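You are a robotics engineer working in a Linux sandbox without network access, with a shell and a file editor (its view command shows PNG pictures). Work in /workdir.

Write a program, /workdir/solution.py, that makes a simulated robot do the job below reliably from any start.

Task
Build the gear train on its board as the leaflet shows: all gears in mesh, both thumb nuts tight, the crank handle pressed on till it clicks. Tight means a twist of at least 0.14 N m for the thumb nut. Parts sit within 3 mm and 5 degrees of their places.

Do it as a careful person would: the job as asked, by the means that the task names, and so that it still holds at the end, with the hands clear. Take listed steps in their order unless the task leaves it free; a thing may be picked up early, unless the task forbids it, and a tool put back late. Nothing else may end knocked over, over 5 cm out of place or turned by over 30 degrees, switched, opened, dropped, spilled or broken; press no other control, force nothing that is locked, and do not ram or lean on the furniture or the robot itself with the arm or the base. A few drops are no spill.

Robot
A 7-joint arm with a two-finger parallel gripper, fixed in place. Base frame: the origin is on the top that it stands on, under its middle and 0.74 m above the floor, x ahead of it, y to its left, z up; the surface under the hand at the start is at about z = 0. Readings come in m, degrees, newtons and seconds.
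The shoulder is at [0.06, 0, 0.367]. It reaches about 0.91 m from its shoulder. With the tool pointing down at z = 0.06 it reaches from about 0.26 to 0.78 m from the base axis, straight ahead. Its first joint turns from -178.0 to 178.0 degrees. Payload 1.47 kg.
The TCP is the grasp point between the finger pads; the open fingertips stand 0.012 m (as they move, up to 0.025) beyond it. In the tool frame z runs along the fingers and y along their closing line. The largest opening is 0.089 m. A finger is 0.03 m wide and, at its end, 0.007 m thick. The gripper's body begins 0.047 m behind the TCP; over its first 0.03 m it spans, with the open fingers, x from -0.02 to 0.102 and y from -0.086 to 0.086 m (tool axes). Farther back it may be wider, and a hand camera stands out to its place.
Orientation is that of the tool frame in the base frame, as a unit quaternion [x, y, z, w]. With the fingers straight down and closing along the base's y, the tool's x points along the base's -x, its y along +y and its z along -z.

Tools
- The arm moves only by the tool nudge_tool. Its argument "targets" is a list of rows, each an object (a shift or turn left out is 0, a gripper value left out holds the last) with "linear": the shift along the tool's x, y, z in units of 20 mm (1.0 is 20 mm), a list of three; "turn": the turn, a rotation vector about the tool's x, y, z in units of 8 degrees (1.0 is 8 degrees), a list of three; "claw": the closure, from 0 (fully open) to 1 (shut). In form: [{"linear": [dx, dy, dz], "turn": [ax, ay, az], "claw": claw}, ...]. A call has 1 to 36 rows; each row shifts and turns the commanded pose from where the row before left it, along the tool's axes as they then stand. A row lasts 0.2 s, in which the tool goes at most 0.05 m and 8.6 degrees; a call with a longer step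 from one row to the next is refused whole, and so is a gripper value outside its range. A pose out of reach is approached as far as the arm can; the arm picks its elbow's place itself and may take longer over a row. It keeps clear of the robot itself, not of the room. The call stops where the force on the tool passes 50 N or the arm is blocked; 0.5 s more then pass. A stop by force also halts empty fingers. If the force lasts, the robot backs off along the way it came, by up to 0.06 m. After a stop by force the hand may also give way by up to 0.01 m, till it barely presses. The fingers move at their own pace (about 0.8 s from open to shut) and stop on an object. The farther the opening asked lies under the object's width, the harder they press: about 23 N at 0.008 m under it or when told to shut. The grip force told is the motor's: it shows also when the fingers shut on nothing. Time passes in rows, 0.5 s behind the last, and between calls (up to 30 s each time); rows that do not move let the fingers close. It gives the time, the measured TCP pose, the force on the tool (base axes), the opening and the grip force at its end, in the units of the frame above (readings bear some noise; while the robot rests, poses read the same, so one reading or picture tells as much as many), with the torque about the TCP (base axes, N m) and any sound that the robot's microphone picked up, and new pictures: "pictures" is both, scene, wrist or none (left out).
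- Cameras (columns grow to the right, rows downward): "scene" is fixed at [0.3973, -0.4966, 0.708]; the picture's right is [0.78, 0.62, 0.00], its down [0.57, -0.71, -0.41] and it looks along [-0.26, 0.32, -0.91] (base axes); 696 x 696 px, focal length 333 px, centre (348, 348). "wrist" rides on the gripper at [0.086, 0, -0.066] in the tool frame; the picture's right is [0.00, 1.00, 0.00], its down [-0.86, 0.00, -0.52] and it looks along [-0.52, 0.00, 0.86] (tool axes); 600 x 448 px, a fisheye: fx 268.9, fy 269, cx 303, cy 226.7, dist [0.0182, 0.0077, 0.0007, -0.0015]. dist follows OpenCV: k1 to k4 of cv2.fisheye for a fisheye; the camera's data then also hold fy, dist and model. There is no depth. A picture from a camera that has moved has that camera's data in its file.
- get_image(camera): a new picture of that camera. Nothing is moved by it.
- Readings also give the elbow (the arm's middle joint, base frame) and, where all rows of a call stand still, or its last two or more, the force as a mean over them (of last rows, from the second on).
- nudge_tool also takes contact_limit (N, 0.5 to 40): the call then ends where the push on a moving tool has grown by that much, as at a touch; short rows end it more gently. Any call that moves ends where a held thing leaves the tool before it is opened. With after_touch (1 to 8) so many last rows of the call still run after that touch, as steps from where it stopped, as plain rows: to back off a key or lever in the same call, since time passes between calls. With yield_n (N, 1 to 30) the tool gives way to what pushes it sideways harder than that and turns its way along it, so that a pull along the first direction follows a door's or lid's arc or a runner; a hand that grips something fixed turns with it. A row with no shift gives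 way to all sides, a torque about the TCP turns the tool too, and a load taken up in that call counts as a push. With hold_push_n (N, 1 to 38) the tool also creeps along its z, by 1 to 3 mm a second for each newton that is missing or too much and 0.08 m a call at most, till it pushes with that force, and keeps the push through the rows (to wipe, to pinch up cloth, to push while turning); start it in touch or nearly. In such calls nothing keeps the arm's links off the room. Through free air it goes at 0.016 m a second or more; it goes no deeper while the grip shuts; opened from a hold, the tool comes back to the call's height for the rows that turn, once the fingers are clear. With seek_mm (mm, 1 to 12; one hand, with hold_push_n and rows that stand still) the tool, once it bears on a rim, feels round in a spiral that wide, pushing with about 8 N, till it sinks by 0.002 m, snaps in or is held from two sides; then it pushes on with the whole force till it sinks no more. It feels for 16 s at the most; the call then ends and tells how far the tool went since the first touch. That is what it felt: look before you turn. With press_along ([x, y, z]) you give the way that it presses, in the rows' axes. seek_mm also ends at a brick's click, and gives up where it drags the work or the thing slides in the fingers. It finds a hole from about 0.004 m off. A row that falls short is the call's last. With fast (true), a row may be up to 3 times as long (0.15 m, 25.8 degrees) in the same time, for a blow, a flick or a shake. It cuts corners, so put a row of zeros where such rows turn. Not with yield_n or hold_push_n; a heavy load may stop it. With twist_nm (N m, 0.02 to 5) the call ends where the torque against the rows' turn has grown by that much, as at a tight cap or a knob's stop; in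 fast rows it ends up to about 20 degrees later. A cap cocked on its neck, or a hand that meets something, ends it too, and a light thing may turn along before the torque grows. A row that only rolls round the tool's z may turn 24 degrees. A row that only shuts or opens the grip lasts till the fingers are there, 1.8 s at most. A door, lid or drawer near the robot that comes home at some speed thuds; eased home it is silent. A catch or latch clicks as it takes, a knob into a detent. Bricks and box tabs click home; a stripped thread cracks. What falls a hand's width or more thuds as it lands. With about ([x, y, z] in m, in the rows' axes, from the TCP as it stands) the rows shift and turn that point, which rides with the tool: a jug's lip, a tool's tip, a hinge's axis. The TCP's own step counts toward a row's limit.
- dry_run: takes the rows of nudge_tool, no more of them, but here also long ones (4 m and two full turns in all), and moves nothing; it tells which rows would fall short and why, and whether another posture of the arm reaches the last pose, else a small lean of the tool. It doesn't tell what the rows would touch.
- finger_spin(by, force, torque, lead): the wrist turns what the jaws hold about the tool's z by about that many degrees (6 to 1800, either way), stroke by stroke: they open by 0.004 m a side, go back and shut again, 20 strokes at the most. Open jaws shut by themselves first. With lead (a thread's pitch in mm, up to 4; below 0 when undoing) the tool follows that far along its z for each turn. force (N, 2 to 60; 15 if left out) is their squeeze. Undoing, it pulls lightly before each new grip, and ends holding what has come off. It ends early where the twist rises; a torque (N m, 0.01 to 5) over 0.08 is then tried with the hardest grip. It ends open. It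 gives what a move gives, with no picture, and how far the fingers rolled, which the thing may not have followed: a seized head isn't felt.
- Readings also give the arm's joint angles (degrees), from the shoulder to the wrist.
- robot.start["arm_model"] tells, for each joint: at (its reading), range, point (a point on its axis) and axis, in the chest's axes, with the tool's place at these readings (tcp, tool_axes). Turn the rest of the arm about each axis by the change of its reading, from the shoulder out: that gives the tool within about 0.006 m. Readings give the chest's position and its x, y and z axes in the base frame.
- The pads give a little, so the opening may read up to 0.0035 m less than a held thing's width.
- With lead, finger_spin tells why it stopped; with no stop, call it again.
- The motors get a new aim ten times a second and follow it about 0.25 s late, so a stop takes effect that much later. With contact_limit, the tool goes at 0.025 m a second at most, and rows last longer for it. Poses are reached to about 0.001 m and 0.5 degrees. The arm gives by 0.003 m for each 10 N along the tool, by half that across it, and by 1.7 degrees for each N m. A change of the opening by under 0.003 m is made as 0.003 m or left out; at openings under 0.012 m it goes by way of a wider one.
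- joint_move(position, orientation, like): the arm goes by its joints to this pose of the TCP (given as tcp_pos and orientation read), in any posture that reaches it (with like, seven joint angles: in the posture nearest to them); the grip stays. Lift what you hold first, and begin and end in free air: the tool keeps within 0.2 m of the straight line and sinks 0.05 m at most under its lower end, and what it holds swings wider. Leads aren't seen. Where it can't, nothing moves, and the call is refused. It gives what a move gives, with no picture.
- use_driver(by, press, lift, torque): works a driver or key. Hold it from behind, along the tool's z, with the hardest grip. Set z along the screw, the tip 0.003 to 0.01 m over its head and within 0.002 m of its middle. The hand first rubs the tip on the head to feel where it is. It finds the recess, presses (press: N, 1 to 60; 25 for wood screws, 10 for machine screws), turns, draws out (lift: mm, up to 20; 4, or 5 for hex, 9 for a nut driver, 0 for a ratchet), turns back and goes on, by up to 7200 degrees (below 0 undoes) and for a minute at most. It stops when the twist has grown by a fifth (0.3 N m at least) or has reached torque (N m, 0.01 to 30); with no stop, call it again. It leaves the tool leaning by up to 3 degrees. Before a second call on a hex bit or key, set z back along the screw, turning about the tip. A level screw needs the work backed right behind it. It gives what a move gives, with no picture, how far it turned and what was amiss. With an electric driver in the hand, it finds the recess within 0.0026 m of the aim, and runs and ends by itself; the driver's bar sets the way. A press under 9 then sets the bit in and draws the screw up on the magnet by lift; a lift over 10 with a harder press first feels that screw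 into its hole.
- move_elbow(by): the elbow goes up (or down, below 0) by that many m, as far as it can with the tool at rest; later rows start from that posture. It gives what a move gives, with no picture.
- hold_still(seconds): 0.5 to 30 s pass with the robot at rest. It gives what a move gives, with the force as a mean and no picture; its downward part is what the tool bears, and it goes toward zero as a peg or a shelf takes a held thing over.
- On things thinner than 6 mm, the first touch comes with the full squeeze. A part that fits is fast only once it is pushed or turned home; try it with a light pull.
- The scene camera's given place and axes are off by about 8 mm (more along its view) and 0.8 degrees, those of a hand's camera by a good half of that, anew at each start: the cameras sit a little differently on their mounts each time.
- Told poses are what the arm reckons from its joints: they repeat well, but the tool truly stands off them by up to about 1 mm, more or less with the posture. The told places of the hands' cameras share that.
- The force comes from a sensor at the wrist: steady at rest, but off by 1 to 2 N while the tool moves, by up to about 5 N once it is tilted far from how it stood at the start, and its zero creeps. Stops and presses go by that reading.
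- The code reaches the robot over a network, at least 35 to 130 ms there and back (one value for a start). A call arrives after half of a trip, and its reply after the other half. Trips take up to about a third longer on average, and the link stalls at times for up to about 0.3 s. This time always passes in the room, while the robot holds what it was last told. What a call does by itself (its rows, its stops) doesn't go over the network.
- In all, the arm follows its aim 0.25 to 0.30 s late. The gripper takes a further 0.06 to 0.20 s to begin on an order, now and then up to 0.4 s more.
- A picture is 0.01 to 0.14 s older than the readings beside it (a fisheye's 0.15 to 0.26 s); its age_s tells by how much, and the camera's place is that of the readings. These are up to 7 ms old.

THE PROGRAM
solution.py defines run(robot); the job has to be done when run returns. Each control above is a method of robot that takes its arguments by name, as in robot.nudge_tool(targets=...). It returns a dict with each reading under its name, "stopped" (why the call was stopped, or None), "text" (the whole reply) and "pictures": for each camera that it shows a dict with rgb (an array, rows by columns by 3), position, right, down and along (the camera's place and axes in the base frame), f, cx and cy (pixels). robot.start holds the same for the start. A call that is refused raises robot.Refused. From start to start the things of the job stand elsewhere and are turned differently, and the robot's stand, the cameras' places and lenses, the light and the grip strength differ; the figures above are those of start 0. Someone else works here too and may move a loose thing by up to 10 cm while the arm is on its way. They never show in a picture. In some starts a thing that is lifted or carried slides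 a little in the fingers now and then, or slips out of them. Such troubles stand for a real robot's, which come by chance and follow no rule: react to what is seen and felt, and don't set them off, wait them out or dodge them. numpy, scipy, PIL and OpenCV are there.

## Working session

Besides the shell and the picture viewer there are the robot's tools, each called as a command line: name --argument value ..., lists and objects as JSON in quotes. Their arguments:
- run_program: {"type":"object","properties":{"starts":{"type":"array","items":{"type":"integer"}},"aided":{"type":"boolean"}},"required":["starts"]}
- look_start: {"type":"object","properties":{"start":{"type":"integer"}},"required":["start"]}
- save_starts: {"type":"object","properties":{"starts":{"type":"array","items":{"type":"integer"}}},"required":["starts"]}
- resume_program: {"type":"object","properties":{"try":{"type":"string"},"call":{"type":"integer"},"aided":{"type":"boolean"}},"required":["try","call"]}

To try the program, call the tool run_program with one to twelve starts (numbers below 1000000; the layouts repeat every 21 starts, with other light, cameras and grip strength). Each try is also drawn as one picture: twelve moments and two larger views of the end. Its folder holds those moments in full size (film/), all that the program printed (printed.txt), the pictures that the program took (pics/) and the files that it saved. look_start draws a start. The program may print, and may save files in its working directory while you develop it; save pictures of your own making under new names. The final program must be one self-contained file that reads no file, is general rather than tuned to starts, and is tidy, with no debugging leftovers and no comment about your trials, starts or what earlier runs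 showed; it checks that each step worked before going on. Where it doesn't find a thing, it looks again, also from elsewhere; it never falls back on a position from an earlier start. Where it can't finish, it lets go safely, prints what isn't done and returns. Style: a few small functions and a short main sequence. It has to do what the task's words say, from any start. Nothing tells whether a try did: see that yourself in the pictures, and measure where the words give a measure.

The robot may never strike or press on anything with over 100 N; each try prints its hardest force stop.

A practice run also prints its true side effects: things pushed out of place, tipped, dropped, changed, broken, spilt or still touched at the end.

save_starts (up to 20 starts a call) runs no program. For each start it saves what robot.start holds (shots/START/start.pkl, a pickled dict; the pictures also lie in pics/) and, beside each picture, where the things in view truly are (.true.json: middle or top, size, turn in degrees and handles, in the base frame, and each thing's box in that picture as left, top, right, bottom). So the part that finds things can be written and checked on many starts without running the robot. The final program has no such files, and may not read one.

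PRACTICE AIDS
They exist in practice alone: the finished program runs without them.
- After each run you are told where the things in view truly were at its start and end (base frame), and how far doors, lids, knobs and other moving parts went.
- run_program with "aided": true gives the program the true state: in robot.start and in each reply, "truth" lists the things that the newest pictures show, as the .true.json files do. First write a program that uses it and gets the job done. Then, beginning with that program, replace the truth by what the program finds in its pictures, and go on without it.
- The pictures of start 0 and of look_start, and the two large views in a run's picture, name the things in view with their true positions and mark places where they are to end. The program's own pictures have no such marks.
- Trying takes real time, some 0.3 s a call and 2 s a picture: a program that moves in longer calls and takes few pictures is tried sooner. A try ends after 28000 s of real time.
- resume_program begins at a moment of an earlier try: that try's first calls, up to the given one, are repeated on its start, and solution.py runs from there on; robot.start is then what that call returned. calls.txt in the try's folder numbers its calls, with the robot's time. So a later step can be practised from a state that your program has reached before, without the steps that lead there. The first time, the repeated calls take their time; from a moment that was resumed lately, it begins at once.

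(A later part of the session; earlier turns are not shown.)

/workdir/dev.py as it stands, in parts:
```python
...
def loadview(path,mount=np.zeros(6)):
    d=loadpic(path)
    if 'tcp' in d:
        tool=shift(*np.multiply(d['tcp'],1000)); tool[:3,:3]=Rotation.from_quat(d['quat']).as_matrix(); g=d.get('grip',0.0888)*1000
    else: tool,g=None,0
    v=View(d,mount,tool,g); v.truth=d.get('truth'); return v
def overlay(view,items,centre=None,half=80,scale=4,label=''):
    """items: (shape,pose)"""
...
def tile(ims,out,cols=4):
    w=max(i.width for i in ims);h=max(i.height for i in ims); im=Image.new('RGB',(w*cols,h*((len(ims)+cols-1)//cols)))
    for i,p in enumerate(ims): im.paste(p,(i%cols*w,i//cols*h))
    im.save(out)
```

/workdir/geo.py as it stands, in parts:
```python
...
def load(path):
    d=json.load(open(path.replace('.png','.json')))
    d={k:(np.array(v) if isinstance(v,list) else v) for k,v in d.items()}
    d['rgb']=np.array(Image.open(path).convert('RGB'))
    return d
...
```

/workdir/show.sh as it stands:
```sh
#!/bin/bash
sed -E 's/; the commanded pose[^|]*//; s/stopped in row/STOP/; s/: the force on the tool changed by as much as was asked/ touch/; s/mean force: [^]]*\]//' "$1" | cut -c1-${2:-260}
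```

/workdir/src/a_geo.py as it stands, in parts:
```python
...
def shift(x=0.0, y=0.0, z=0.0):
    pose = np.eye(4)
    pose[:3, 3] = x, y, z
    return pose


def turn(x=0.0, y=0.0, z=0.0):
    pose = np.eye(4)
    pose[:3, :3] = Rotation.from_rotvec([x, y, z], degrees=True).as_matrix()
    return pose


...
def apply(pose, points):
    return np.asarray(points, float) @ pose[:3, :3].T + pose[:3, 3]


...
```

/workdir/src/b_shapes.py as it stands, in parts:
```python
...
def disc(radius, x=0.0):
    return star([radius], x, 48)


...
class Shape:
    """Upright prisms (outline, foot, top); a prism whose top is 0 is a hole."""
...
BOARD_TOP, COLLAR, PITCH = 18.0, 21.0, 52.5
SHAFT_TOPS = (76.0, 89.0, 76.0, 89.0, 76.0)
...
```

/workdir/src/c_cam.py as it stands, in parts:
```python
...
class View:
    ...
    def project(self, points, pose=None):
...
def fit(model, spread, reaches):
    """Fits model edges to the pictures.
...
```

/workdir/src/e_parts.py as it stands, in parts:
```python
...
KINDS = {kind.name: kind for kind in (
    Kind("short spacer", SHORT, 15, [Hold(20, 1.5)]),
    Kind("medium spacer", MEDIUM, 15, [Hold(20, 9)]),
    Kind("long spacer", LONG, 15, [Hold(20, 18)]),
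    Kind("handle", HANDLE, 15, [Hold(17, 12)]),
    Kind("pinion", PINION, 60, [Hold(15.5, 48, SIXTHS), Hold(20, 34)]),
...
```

```bash
cd /workdir; ./show.sh runs/011_start8/printed.txt 400 | grep -v -E '^(at|over|above) ' | sed -E 's/ t [0-9.]+ p \[[^]]*\] e \[[^]]*\] \[[^]]*\]//; s/ q \[[^]]*\]//' | awk '/TRUTH/{l[n++]=$0;next} {if(n){for(i=0;i<n;i++) if(l[i]~cur) print l[i]; n=0} print} /=====/{cur=$3; if($2~/pinion|crank|pointer/)cur=$2}' | head -150; tail -22 runs/011_start8/calls.txt | cut -c1-200
```

```text
spot 0.9320083 [ 265. -205.] -89.99999999999999
calibrate [np.float64(0.85), np.float64(0.5)] [ 4.6  -1.34  4.78  0.07 -0.45 -0.03] [ 261.44 -200.78    0.09] -89.90454440266217
===== short spacer lean 0
  locate short spacer 1 [-0.15  1.69 -0.04  0.05] 0.82
grip F [0.2, 0.0, 0.0] T [0.0, 0.02, 0.0] w 20.1 27.8 | 
  inhand [-1.07  0.22 -0.    0.   -0.    0.31] 0.53
  inhand [-0.92  0.22 -0.02  0.   -0.    0.17] 0.49
  reboard [-1.17 -0.12 -0.38 -0.   -0.03 -0.04] 0.87
enter [ 0.52 -0.33 75.25] F [-0.8, 0.7, 2.1] T [0.03, 0.03, 0.0] w 20.1 28.0 | STOP 7 touch
seek [-0.06 -1.65 20.44] F [0.0, 0.5, 1.3] T [-0.03, 0.01, 0.0] w 20.1 28.1 |  / the tool went since the first touch: [-0.0012, 0.0005, -0.0537] / STOP 3: it sank and bears again, or is held from two sides
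   TRUTH short spacer [0.26, -0.2, 0.027] -0.1 0 [0.021, 0.033]
===== medium spacer lean 0
  unwind [  86.    23.7 -122.   165.2   38.1   32.8   18.5] True
  locate medium spacer 1 [-0.35 -0.49 -0.05 -0.1 ] 0.61
grip F [0.0, 0.1, 0.3] T [-0.02, 0.0, 0.0] w 20.1 28.0 | 
  inhand [-0.4   0.08  0.02  0.    0.01 -0.03] 0.53
  inhand [-0.56  0.56  0.02 -0.    0.    0.07] 0.53
  reboard [-0.53  0.19  0.07 -0.01 -0.05 -0.07] 0.86
enter [ 0.39  0.39 88.52] F [-0.4, 0.4, 0.4] T [-0.02, -0.03, 0.01] w 20.1 28.6 | STOP 8 touch
seek [ 1.4   0.13 20.91] F [-0.2, 0.1, 0.8] T [0.0, 0.0, 0.0] w 20.1 27.8 |  / the tool went since the first touch: [-0.0009, 0.0013, -0.0676] / STOP 3: it sank and bears again, or is held from two sides
   TRUTH short spacer [0.26, -0.2, 0.027] -0.1 0 [0.021, 0.033]
   TRUTH medium spacer [0.26, -0.253, 0.033] -120.1 0 [0.021, 0.044]
===== long spacer lean 0
  locate long spacer 1 [ 0.45 -0.68 -0.05  0.44] 0.72
grip F [-0.1, 0.1, 0.5] T [-0.03, -0.01, 0.0] w 20.1 28.0 | 
  inhand [-0.81  0.55 -0.   -0.   -0.01 -0.04] 0.6
  inhand [ 0.25  0.62  0.14  0.02 -0.01  0.2 ] 0.53
  reboard [-0.69  0.29 -0.41  0.01 -0.04  0.01] 0.87
enter [-1.03 -0.73 70.56] F [-2.8, -2.0, 1.1] T [-0.11, 0.1, 0.0] w 20.1 28.1 | 
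down [-1.12 -0.61 21.46] F [-3.5, -2.5, 0.6] T [-0.01, -0.01, 0.0] w 20.1 27.6 | 
   TRUTH medium spacer [0.26, -0.253, 0.033] -120.1 0 [0.021, 0.044]
   TRUTH long spacer [0.26, -0.305, 0.038] 58.9 0 [0.021, 0.056]
===== pinion lean 0
  locate pinion 1 [ 0.14  0.84 -0.02 -1.95] 0.68
grip F [-0.3, 0.0, 2.7] T [0.04, -0.04, 0.0] w 15.6 21.4 | 
  inhand [ 0.37 -0.09  0.16 -0.01 -0.05  0.11] 0.57
  inhand [ 0.24  0.02  0.15 -0.03 -0.05  0.52] 0.55
  reboard [-0.03  0.24  0.93 -0.01 -0.03 -0.05] 0.85
enter [ 0.62  0.71 69.36] F [-2.7, 0.1, 0.8] T [0.0, 0.17, 0.0] w 15.6 21.0 | 
down [ 1.67  1.17 20.26] F [-2.3, 3.9, 2.1] T [0.02, -0.06, 0.01] w 15.6 21.1 | 
   TRUTH drive pinion [0.26, -0.094, 0.05] 179.9 0 [0.021, 0.079]
===== blue gear lean 0
  locate blue gear 1 [-0.22  1.26 -0.1   0.3 ] 0.64
grip F [-0.1, 0.2, 0.1] T [-0.02, -0.01, -0.01] w 33.4 27.6 | 
  inhand [-0.47 -0.13 -0.03  0.05 -0.05  0.  ] 0.48
  inhand [-0.28  0.48  0.06  0.01 -0.04 -0.32] 0.48
  reboard [-0.61 -0.15  0.38  0.   -0.02 -0.03] 0.75
enter [ 0.06 -1.02 85.98] F [-0.3, -0.1, -0.6] T [0.03, 0.05, 0.0] w 33.4 27.5 | STOP 8 touch
seek [-0.35 -1.37 19.78] F [-0.4, 1.6, -0.6] T [-0.03, 0.02, 0.01] w 33.4 27.3 |  / the tool went since the first touch: [-0.0002, -0.0001, 0.0] / STOP 3: it sank and bears again, or is held from two sides
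   TRUTH double gear [0.26, -0.147, 0.032] -19.1 0 [0.021, 0.043]
===== red gear lean 0
  locate red gear 1 [ 0.52  0.12 -0.18  0.39] 0.58
grip F [0.0, 0.1, -0.2] T [0.0, -0.01, 0.0] w 33.4 27.4 | 
  inhand [-0.26 -0.29  0.21  0.03  0.01  0.17] 0.48
  unwind [ 80.2 -36.5 -96.5 175.9 -90.9  36.4  37.8] True
  inhand [-0.59  0.52  0.    0.02  0.01  0.23] 0.51
  reboard [-0.63 -0.04  0.01 -0.01 -0.04 -0.01] 0.74
enter [ 1.22 -0.83 70.02] F [-2.5, 0.2, 0.2] T [0.04, 0.08, 0.01] w 33.4 27.4 | 
down [ 1.14 -1.   33.82] F [-2.6, 1.9, 0.3] T [0.03, 0.04, 0.01] w 33.4 27.4 | 
   TRUTH double gear [0.26, -0.147, 0.032] -19.1 0 [0.021, 0.043]
   TRUTH double gear [0.26, -0.2, 0.044] -82.1 0 [0.033, 0.055]
===== green gear lean 0
  locate green gear 1 [-0.39  0.59 -0.21  0.07] 0.63
grip F [-0.1, -0.2, 0.3] T [0.0, 0.01, 0.01] w 33.4 27.2 | 
  inhand [ 0.03  0.13  0.17 -0.   -0.   -0.22] 0.48
  inhand [ 0.2   0.32 -0.21 -0.01 -0.    0.58] 0.29
  reboard [-0.32  0.42  0.2  -0.01 -0.03 -0.1 ] 0.6
enter [ 0.74 -0.45 91.48] F [0.1, 0.1, 0.2] T [0.01, 0.03, 0.0] w 33.4 27.2 | STOP 6 touch
seek [-0.78  2.73 79.1 ] F [-0.3, -0.3, 0.6] T [0.04, -0.01, -0.01] w 33.4 27.6 |  / the tool went since the first touch: [-0.0014, 0.0023, -0.0123] / STOP 3: it sank and bears again, or is held from two sides
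   TRUTH double gear [0.26, -0.2, 0.044] -82.1 0 [0.033, 0.055]
   TRUTH double gear [0.26, -0.253, 0.055] 97.9 0 [0.044, 0.066]
===== output gear lean 0
  locate output gear 1 [ 0.7   0.59 -0.23 -0.65] 0.68
grip F [0.2, 0.1, 0.4] T [0.0, -0.04, -0.01] w 15.6 22.3 | 
  inhand [-0.   -0.05  0.35 -0.   -0.01  0.27] 0.48
  inhand [ 0.27  0.52  0.39  0.01 -0.02 -0.13] 0.53
  reboard [-0.46  0.07 -0.16  0.   -0.02  0.01] 0.47
enter [ 0.1  -1.13 70.42] F [-2.6, 0.1, -0.1] T [-0.06, 0.09, 0.0] w 15.6 22.1 | 
down [-0.06 -1.17 56.71] F [-3.4, -0.3, 0.4] T [0.01, 0.09, 0.09] w 15.6 21.9 | 
   TRUTH double gear [0.26, -0.253, 0.055] 100.9 0 [0.044, 0.066]
   TRUTH output gear [0.26, -0.305, 0.068] 0.9 0 [0.056, 0.079]
===== medium spacer lean 0
  locate medium spacer 1 [ 1.02  0.15 -0.06 -0.74] 0.66
grip F [0.1, -0.1, -0.2] T [0.02, 0.01, 0.01] w 20.1 28.2 | 
  inhand [-0.45  0.6   0.04 -0.    0.01  0.12] 0.56
  inhand [ 0.15  0.81  0.08 -0.    0.01  0.02] 0.59
  reboard [-0.62  0.08  0.32  0.   -0.03 -0.04] 0.77
enter [ 0.28  0.48 87.96] F [-0.4, 0.3, 0.4] T [0.02, 0.04, 0.0] w 20.1 28.0 | STOP 8 touch
seek [ 1.71  0.46 34.59] F [0.8, -0.3, 0.6] T [-0.04, -0.04, -0.01] w 20.1 28.1 |  / the tool went since the first touch: [-0.0011, 0.0, -0.0532] / STOP 3: it sank and bears again, or is held from two sides
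   TRUTH medium spacer [0.26, -0.147, 0.055] -134.1 0 [0.043, 0.066]
===== short spacer lean 0
  locate short spacer 1 [ 0.61  0.27 -0.04 -0.29] 0.77
grip F [-0.4, 0.2, -0.2] T [-0.03, -0.07, 0.0] w 20.1 28.0 | 
  inhand [-0.8   1.23 -0.    0.    0.01 -0.1 ] 0.51
  inhand [-0.39  0.83  0.02  0.01  0.    0.14] 0.48
  reboard [-0.55  0.41  0.38 -0.   -0.03 -0.05] 0.84
enter [ 0.35  0.13 74.67] F [-0.3, 0.9, 0.1] T [0.01, -0.04, -0.01] w 20.1 27.7 | STOP 7 touch
seek [-0.35 -1.05 53.66] F [-0.7, 0.1, 1.8] T [-0.01, -0.01, -0.01] w 20.1 27.8 |  / the tool went since the first touch: [0.0, 0.0012, 0.0] / STOP 3: it sank and bears again, or is held from two sides
   TRUTH short spacer [0.26, -0.2, 0.06] -46.1 0 [0.054, 0.066]
   TRUTH medium spacer [0.26, -0.253, 0.033] -119.1 0 [0.021, 0.044]
   TRUTH medium spacer [0.26, -0.147, 0.055] -133.1 0 [0.043, 0.066]
===== bridge bar lean 0
  locate bridge bar 1 [ 0.32  0.51 -0.1   0.35] 0.89
grip F [0.1, 0.3, -0.4] T [-0.06, 0.0, 0.0] w 22.0 27.6 | 
  inhand [-0.28  0.47  0.15  0.01  0.02  0.14] 0.77
  inhand [-0.07  0.89  0.22  0.01 -0.02 -0.  ] 0.83
  reboard [-0.48 -0.12  0.09  0.01 -0.06 -0.03] 0.79
enter [-0.51 -0.22 87.79] F [-0.7, 0.6, 1.0] T [-0.03, 0.01, 0.0] w 22.0 27.2 | STOP 7 touch
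seek [-0.39 -1.22 56.08] F [-0.1, -1.4, 4.5] T [0.0, -0.01, 0.03] w 21.7 26.8 |  / the tool went since the first touch: [-0.0015, -0.0007, -0.0316]
   TRUTH bridge bar [0.26, -0.2, 0.071] -0.1 0 [0.066, 0.076]
===== thumb nut lean 0
  locate thumb nut 1 [ 0.03  0.41 -0.05 -0.08] 0.81
grip F [0.0, 0.3, 0.0] T [-0.05, 0.0, 0.0] w 25.8 27.4 | 
  inhand [-0.46  1.76  0.17  0.01 -0.01  0.35] 0.7
  inhand [-0.24  1.7   0.16  0.01 -0.01  0.4 ] 0.66
  reboard [-0.43  0.05  0.15  0.01 -0.02 -0.05] 0.79
enter [-0.95 -1.48 84.36] F [0.0, 0.8, 0.8] T [-0.04, 0.0, 0.0] w 25.8 27.5 | STOP 9 touch
spin [-1.29 -1.97 80.36] F [-0.4, 0.1, -0.4] T [-0.02, -0.07, 0.0] w 39.1 0.1 |  / fingers rolled: 1000.0 / strokes: 7
   TRUTH thumb nut [0.26, -0.147, 0.088] 79.9 0 [0.081, 0.095]
spin [-1.82 -1.88 76.24] F [-0.4, 0.4, -0.4] T [-0.05, -0.06, 0.0] w 39.1 0.0 |  / fingers rolled: 910.0 / strokes: 6
   TRUTH thumb nut [0.26, -0.147, 0.085] -109.1 0 [0.078, 0.092]
spin [ 0.65  0.22 75.27] F [-0.3, 0.3, -0.3] T [-0.04, -0.04, -0.01] w 39.1 0.1 |  / fingers rolled: 233.0 / strokes: 4 / stopped: the twist at the wrist rose to the torque asked for
   TRUTH thumb nut [0.26, -0.147, 0.084] 1.9 0 [0.077, 0.091]
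   TRUTH thumb nut [0.26, -0.147, 0.084] 1.9 0 [0.077, 0.091]
===== thumb nut lean 0
  locate thumb nut 1 [ 0.2   0.04 -0.02 -0.22] 0.83
grip F [-0.1, 0.3, 0.1] T [-0.04, -0.01, 0.0] w 25.8 22.5 | 
  inhand [-0.24  1.56  0.14  0.02 -0.01 -0.64] 0.74
  inhand [-0.    1.49  0.14  0.02 -0.01 -0.68] 0.67
  reboard [-0.49  0.23 -0.19 -0.   -0.04 -0.04] 0.83
enter [-0.1  -0.68 87.5 ] F [-0.6, 0.5, -0.4] T [-0.05, -0.05, 0.0] w 25.8 22.7 | STOP 8 touch
spin [-1.   -1.3  82.71] F [-0.1, 0.8, -0.1] T [-0.11, -0.02, 0.0] w 39.1 0.0 |  / fingers rolled: 1020.0 / strokes: 7
   TRUTH thumb nut [0.26, -0.253, 0.088] 59.9 0 [0.081, 0.095]
spin [-1.14 -1.49 79.01] F [-0.1, 0.5, -0.1] T [-0.06, -0.01, 0.0] w 39.1 0.1 |  / fingers rolled: 900.0 / strokes: 6
   TRUTH thumb nut [0.26, -0.253, 0.085] -120.1 0 [0.078, 0.092]
spin [-0.55 -1.27 77.2 ] F [0.1, 0.4, -0.5] T [-0.05, 0.01, 0.0] w 39.1 0.0 |  / fingers rolled: 350.0 / strokes: 4 / stopped: the twist at the wrist rose to the torque asked for
   TRUTH thumb nut [0.26, -0.253, 0.084] -118.1 0 [0.077, 0.091]
   TRUTH thumb nut [0.26, -0.253, 0.084] -118.1 0 [0.077, 0.091]
===== crank lean 0
  locate crank 1 [ 0.63  0.66 -0.07  0.18] 0.8
grip F [0.0, 0.7, -0.2] T [-0.09, 0.0, 0.0] w 24.7 27.4 | 
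  inhand [-0.78  0.87  0.07 -0.    0.02 -0.78] 0.62
  inhand [-0.71  0.84  0.08 -0.    0.03 -0.22] 0.6
  reboard [-0.28  0.1   0.27  0.01 -0.03 -0.05] 0.8
enter [ 0.42 -0.25 77.14] F [-0.3, 0.7, 1.1] T [-0.02, 0.01, 0.0] w 24.7 27.3 | STOP 9 touch
seek [ 1.63  1.25 67.64] F [-0.2, 0.2, 0.4] T [-0.04, -0.02, 0.0] w 24.7 27.3 |  / the tool went since the first touch: [-0.0018, 0.001, -0.0096] / STOP 3: it sank and bears again, or is held from two sides
   TRUTH hand crank [0.26, -0.082, 0.079] 178.9 4 [0.067, 0.092]
===== pointer lean 0
  locate pointer 1 [ 0.97  0.57 -0.05  0.18] 0.78
grip F [0.2, 0.4, 0.2] T [-0.05, 0.04, -0.01] w 24.3 27.1 | 
259 748.1 s nudge_tool
260 749.4 s nudge_tool
261 750.4 s nudge_tool
262 750.9 s dry_run
263 754.7 s nudge_tool
264 755.8 s nudge_tool
265 757.4 s nudge_tool
266 759.9 s nudge_tool
267 764.2 s nudge_tool
268 765.5 s nudge_tool
269 766.7 s nudge_tool
270 766.8 s get_image
271 767.2 s dry_run
272 771.4 s nudge_tool
273 772.5 s nudge_tool
274 774.1 s nudge_tool
275 775.5 s nudge_tool
276 777.3 s nudge_tool
277 778.5 s nudge_tool
278 779.6 s nudge_tool
279 779.9 s dry_run
280 781.6 s nudge_tool
```

View /workdir/runs/011_start8/film.png

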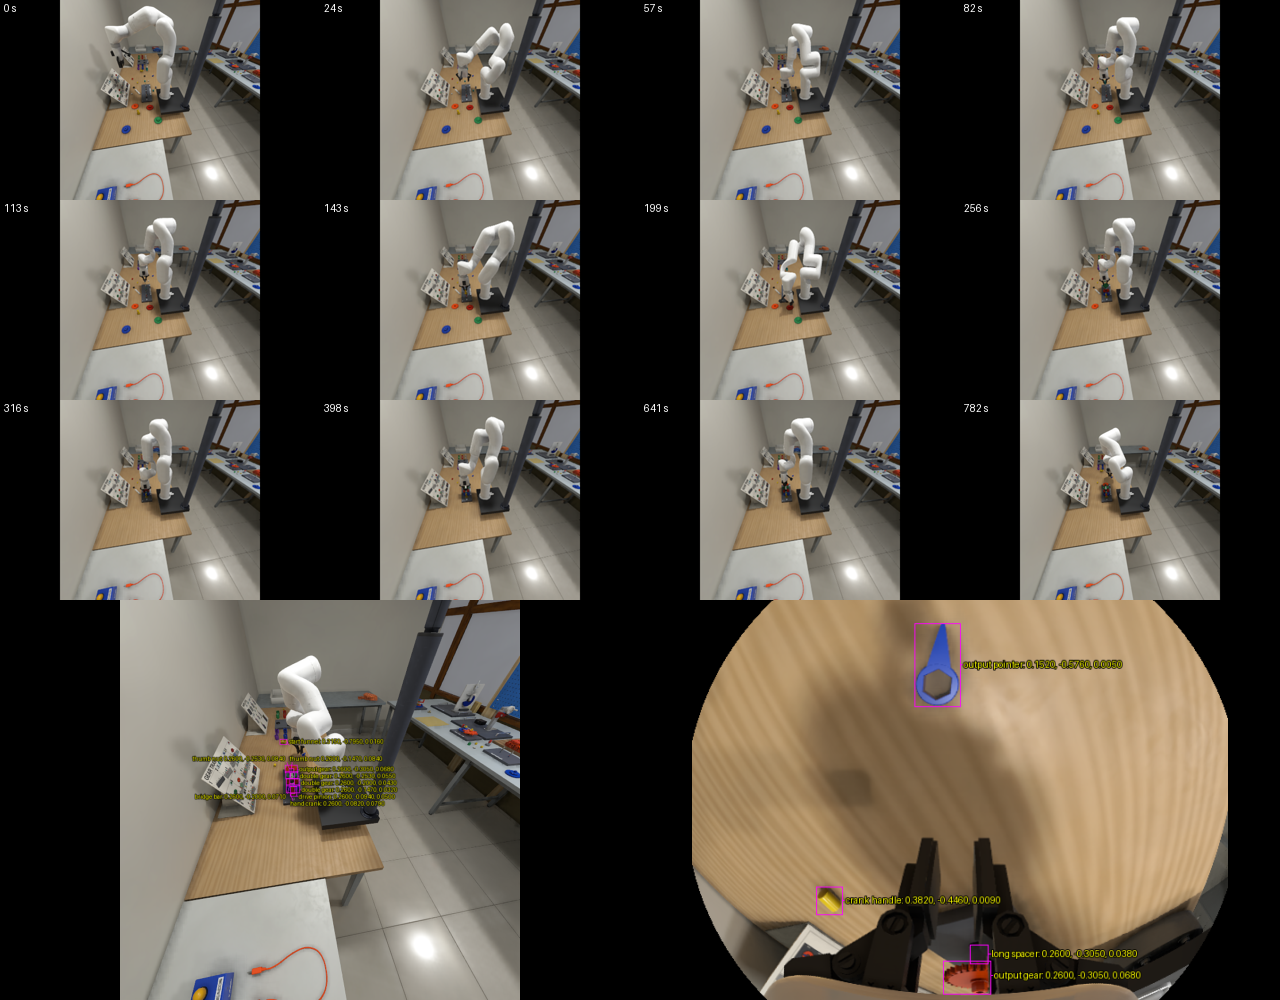

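```bash
cd /workdir
cat > t.py <<'E'
from dev import *
R='runs/011_start8/'
names=['short spacer','medium spacer','long spacer','pinion','blue gear','red gear','green gear','output gear','medium spacer','short spacer','bridge bar','thumb nut','thumb nut','crank']
mount=np.array([ 4.6,-1.34,4.78,0.07,-0.45,-0.03])
ims=[]
for n in (0,1,2,3,4,6,7,9,10,11,12,13):
    v=loadview(R+f'x_held{n}.png',mount); rel=np.load(R+f'x_held{n}.npy'); S=KINDS[names[n]].shape
    big=S.radius>30
    ims.append(overlay(v,[(S,v.tool@rel)],centre=v.project(apply(v.tool,[0,0,18])),half=100 if big else 50,scale=2 if big else 4,label=names[n]))
    t=[t for t in v.truth if t['centre'][2]>0.095]
    print(names[n],(v.tool@rel)[:3,3],[(x['centre'],x['tilt'],x['foot_top_z']) for x in t])
tile(ims,'v/a.png',4)
E
python t.py
```

```text
short spacer [ 262.3  -201.    106.16] [([0.262, -0.201, 0.113], 0, [0.107, 0.118]), ([0.579, -0.199, 0.133], 0, [0.0, 0.265])]
medium spacer [ 261.89 -253.18  104.65] [([0.262, -0.253, 0.116], 0, [0.105, 0.128]), ([0.579, -0.199, 0.133], 0, [0.0, 0.265])]
long spacer [ 261.46 -305.16  104.95] [([0.261, -0.305, 0.122], 1, [0.105, 0.14]), ([0.579, -0.199, 0.133], 0, [0.0, 0.265])]
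pinion [261.1  -95.69 103.88] [([0.261, -0.096, 0.132], 0, [0.103, 0.162]), ([0.579, -0.199, 0.133], 0, [0.0, 0.265])]
blue gear [ 260.81 -148.29  103.4 ] [([0.261, -0.148, 0.115], 0, [0.103, 0.126]), ([0.579, -0.199, 0.133], 0, [0.0, 0.265])]
green gear [ 261.2  -252.85  105.89] [([0.261, -0.255, 0.116], 15, [0.093, 0.139]), ([0.579, -0.199, 0.133], 0, [0.0, 0.265])]
output gear [ 261.06 -305.88  104.87] [([0.26, -0.306, 0.117], 0, [0.105, 0.129]), ([0.579, -0.199, 0.133], 0, [0.0, 0.265])]
short spacer [ 260.15 -201.39  105.06] [([0.259, -0.201, 0.111], 0, [0.105, 0.117]), ([0.579, -0.199, 0.133], 0, [0.0, 0.265])]
bridge bar [ 261.79 -200.37  104.4 ] [([0.261, -0.201, 0.109], 0, [0.104, 0.115]), ([0.579, -0.199, 0.133], 0, [0.0, 0.265])]
thumb nut [ 259.97 -148.4   103.65] [([0.258, -0.148, 0.111], 0, [0.104, 0.118]), ([0.579, -0.199, 0.133], 0, [0.0, 0.265])]
thumb nut [ 260.69 -253.04  104.67] [([0.259, -0.254, 0.112], 0, [0.105, 0.119]), ([0.579, -0.199, 0.133], 0, [0.0, 0.265])]
crank [261.41 -96.18 105.33] [([0.261, -0.084, 0.117], 0, [0.106, 0.128]), ([0.579, -0.199, 0.133], 0, [0.0, 0.265])]
```

View /workdir/v/a.png

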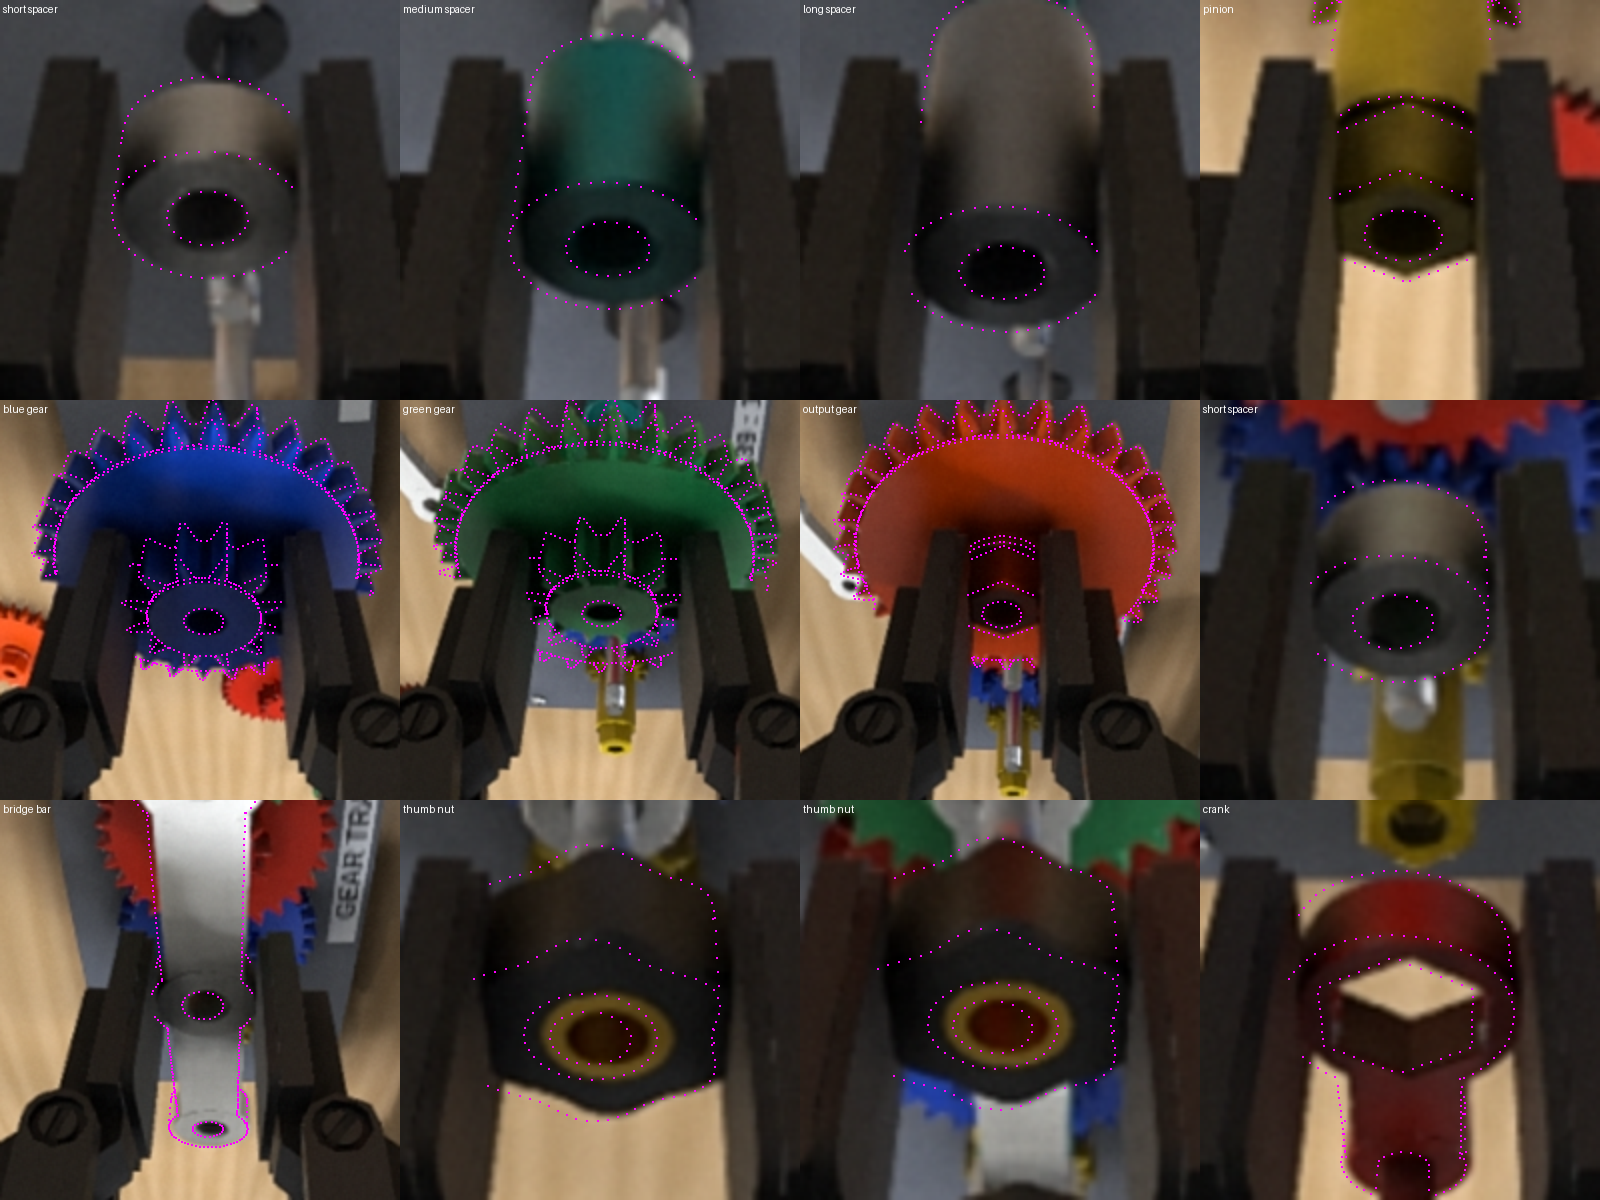

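```bash
cd /workdir; cat > t.py <<'E'
from dev import *
ims=[]
for R in ['runs/011_start8/','runs/009_start2/','runs/009_start14/']:
    V=[]
    for i in range(6):
        v=loadview(R+f'x_cal{i}.png'); v.pose=np.array(v.lens['pose']); V.append(v)
    b={'8':(261.44,-200.78,-89.9),'2':(261.02,-299.58,-90.05),'4':(261.38,-149.36,-90.05)}[R[-2]]
    B=shift(*b[:2])@turn(z=b[2])
    for k in range(5):
        S=Shape((disc(11),18,21),(disc(4),21,SHAFT_TOPS[k]-1)); P=B@shift((k-2)*PITCH,-.6)
        x,q=fit(lambda x:[(v,v.pose,P@shift(*x[:3]),S.edges) for v in V],[2,2,.3],[3,2,1.5,1.5])
        print(R,k,x+[0,-.6,0],round(q,2))
        if R[-2]=='8' and k in(1,2): 
            for v in V[:4]: ims.append(overlay(v,[(S,P@shift(*x))],half=50,scale=4))
tile(ims,'v/a.png',4)
E
python t.py
```

```text
runs/011_start8/ 0 [-0.27 -1.09 -0.31] 0.67
runs/011_start8/ 1 [-0.36 -1.12 -0.32] 0.68
runs/011_start8/ 2 [-0.37 -1.13 -0.36] 0.72
runs/011_start8/ 3 [-0.45 -1.26 -0.24] 0.65
runs/011_start8/ 4 [-0.46 -1.13 -0.14] 0.71
runs/009_start2/ 0 [-0.24 -1.17 -0.38] 0.69
runs/009_start2/ 1 [-0.29 -1.11 -0.49] 0.73
runs/009_start2/ 2 [-0.14 -1.18 -0.41] 0.68
runs/009_start2/ 3 [-0.03 -1.37 -0.67] 0.72
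runs/009_start2/ 4 [-0.08 -1.25 -0.47] 0.73
runs/009_start14/ 0 [-0.36 -1.18 -0.42] 0.72
runs/009_start14/ 1 [-0.14 -1.24 -0.38] 0.74
runs/009_start14/ 2 [-0.16 -1.16 -0.33] 0.75
runs/009_start14/ 3 [-0.09 -1.16 -0.33] 0.72
runs/009_start14/ 4 [-0.07 -1.25 -0.34] 0.71
```

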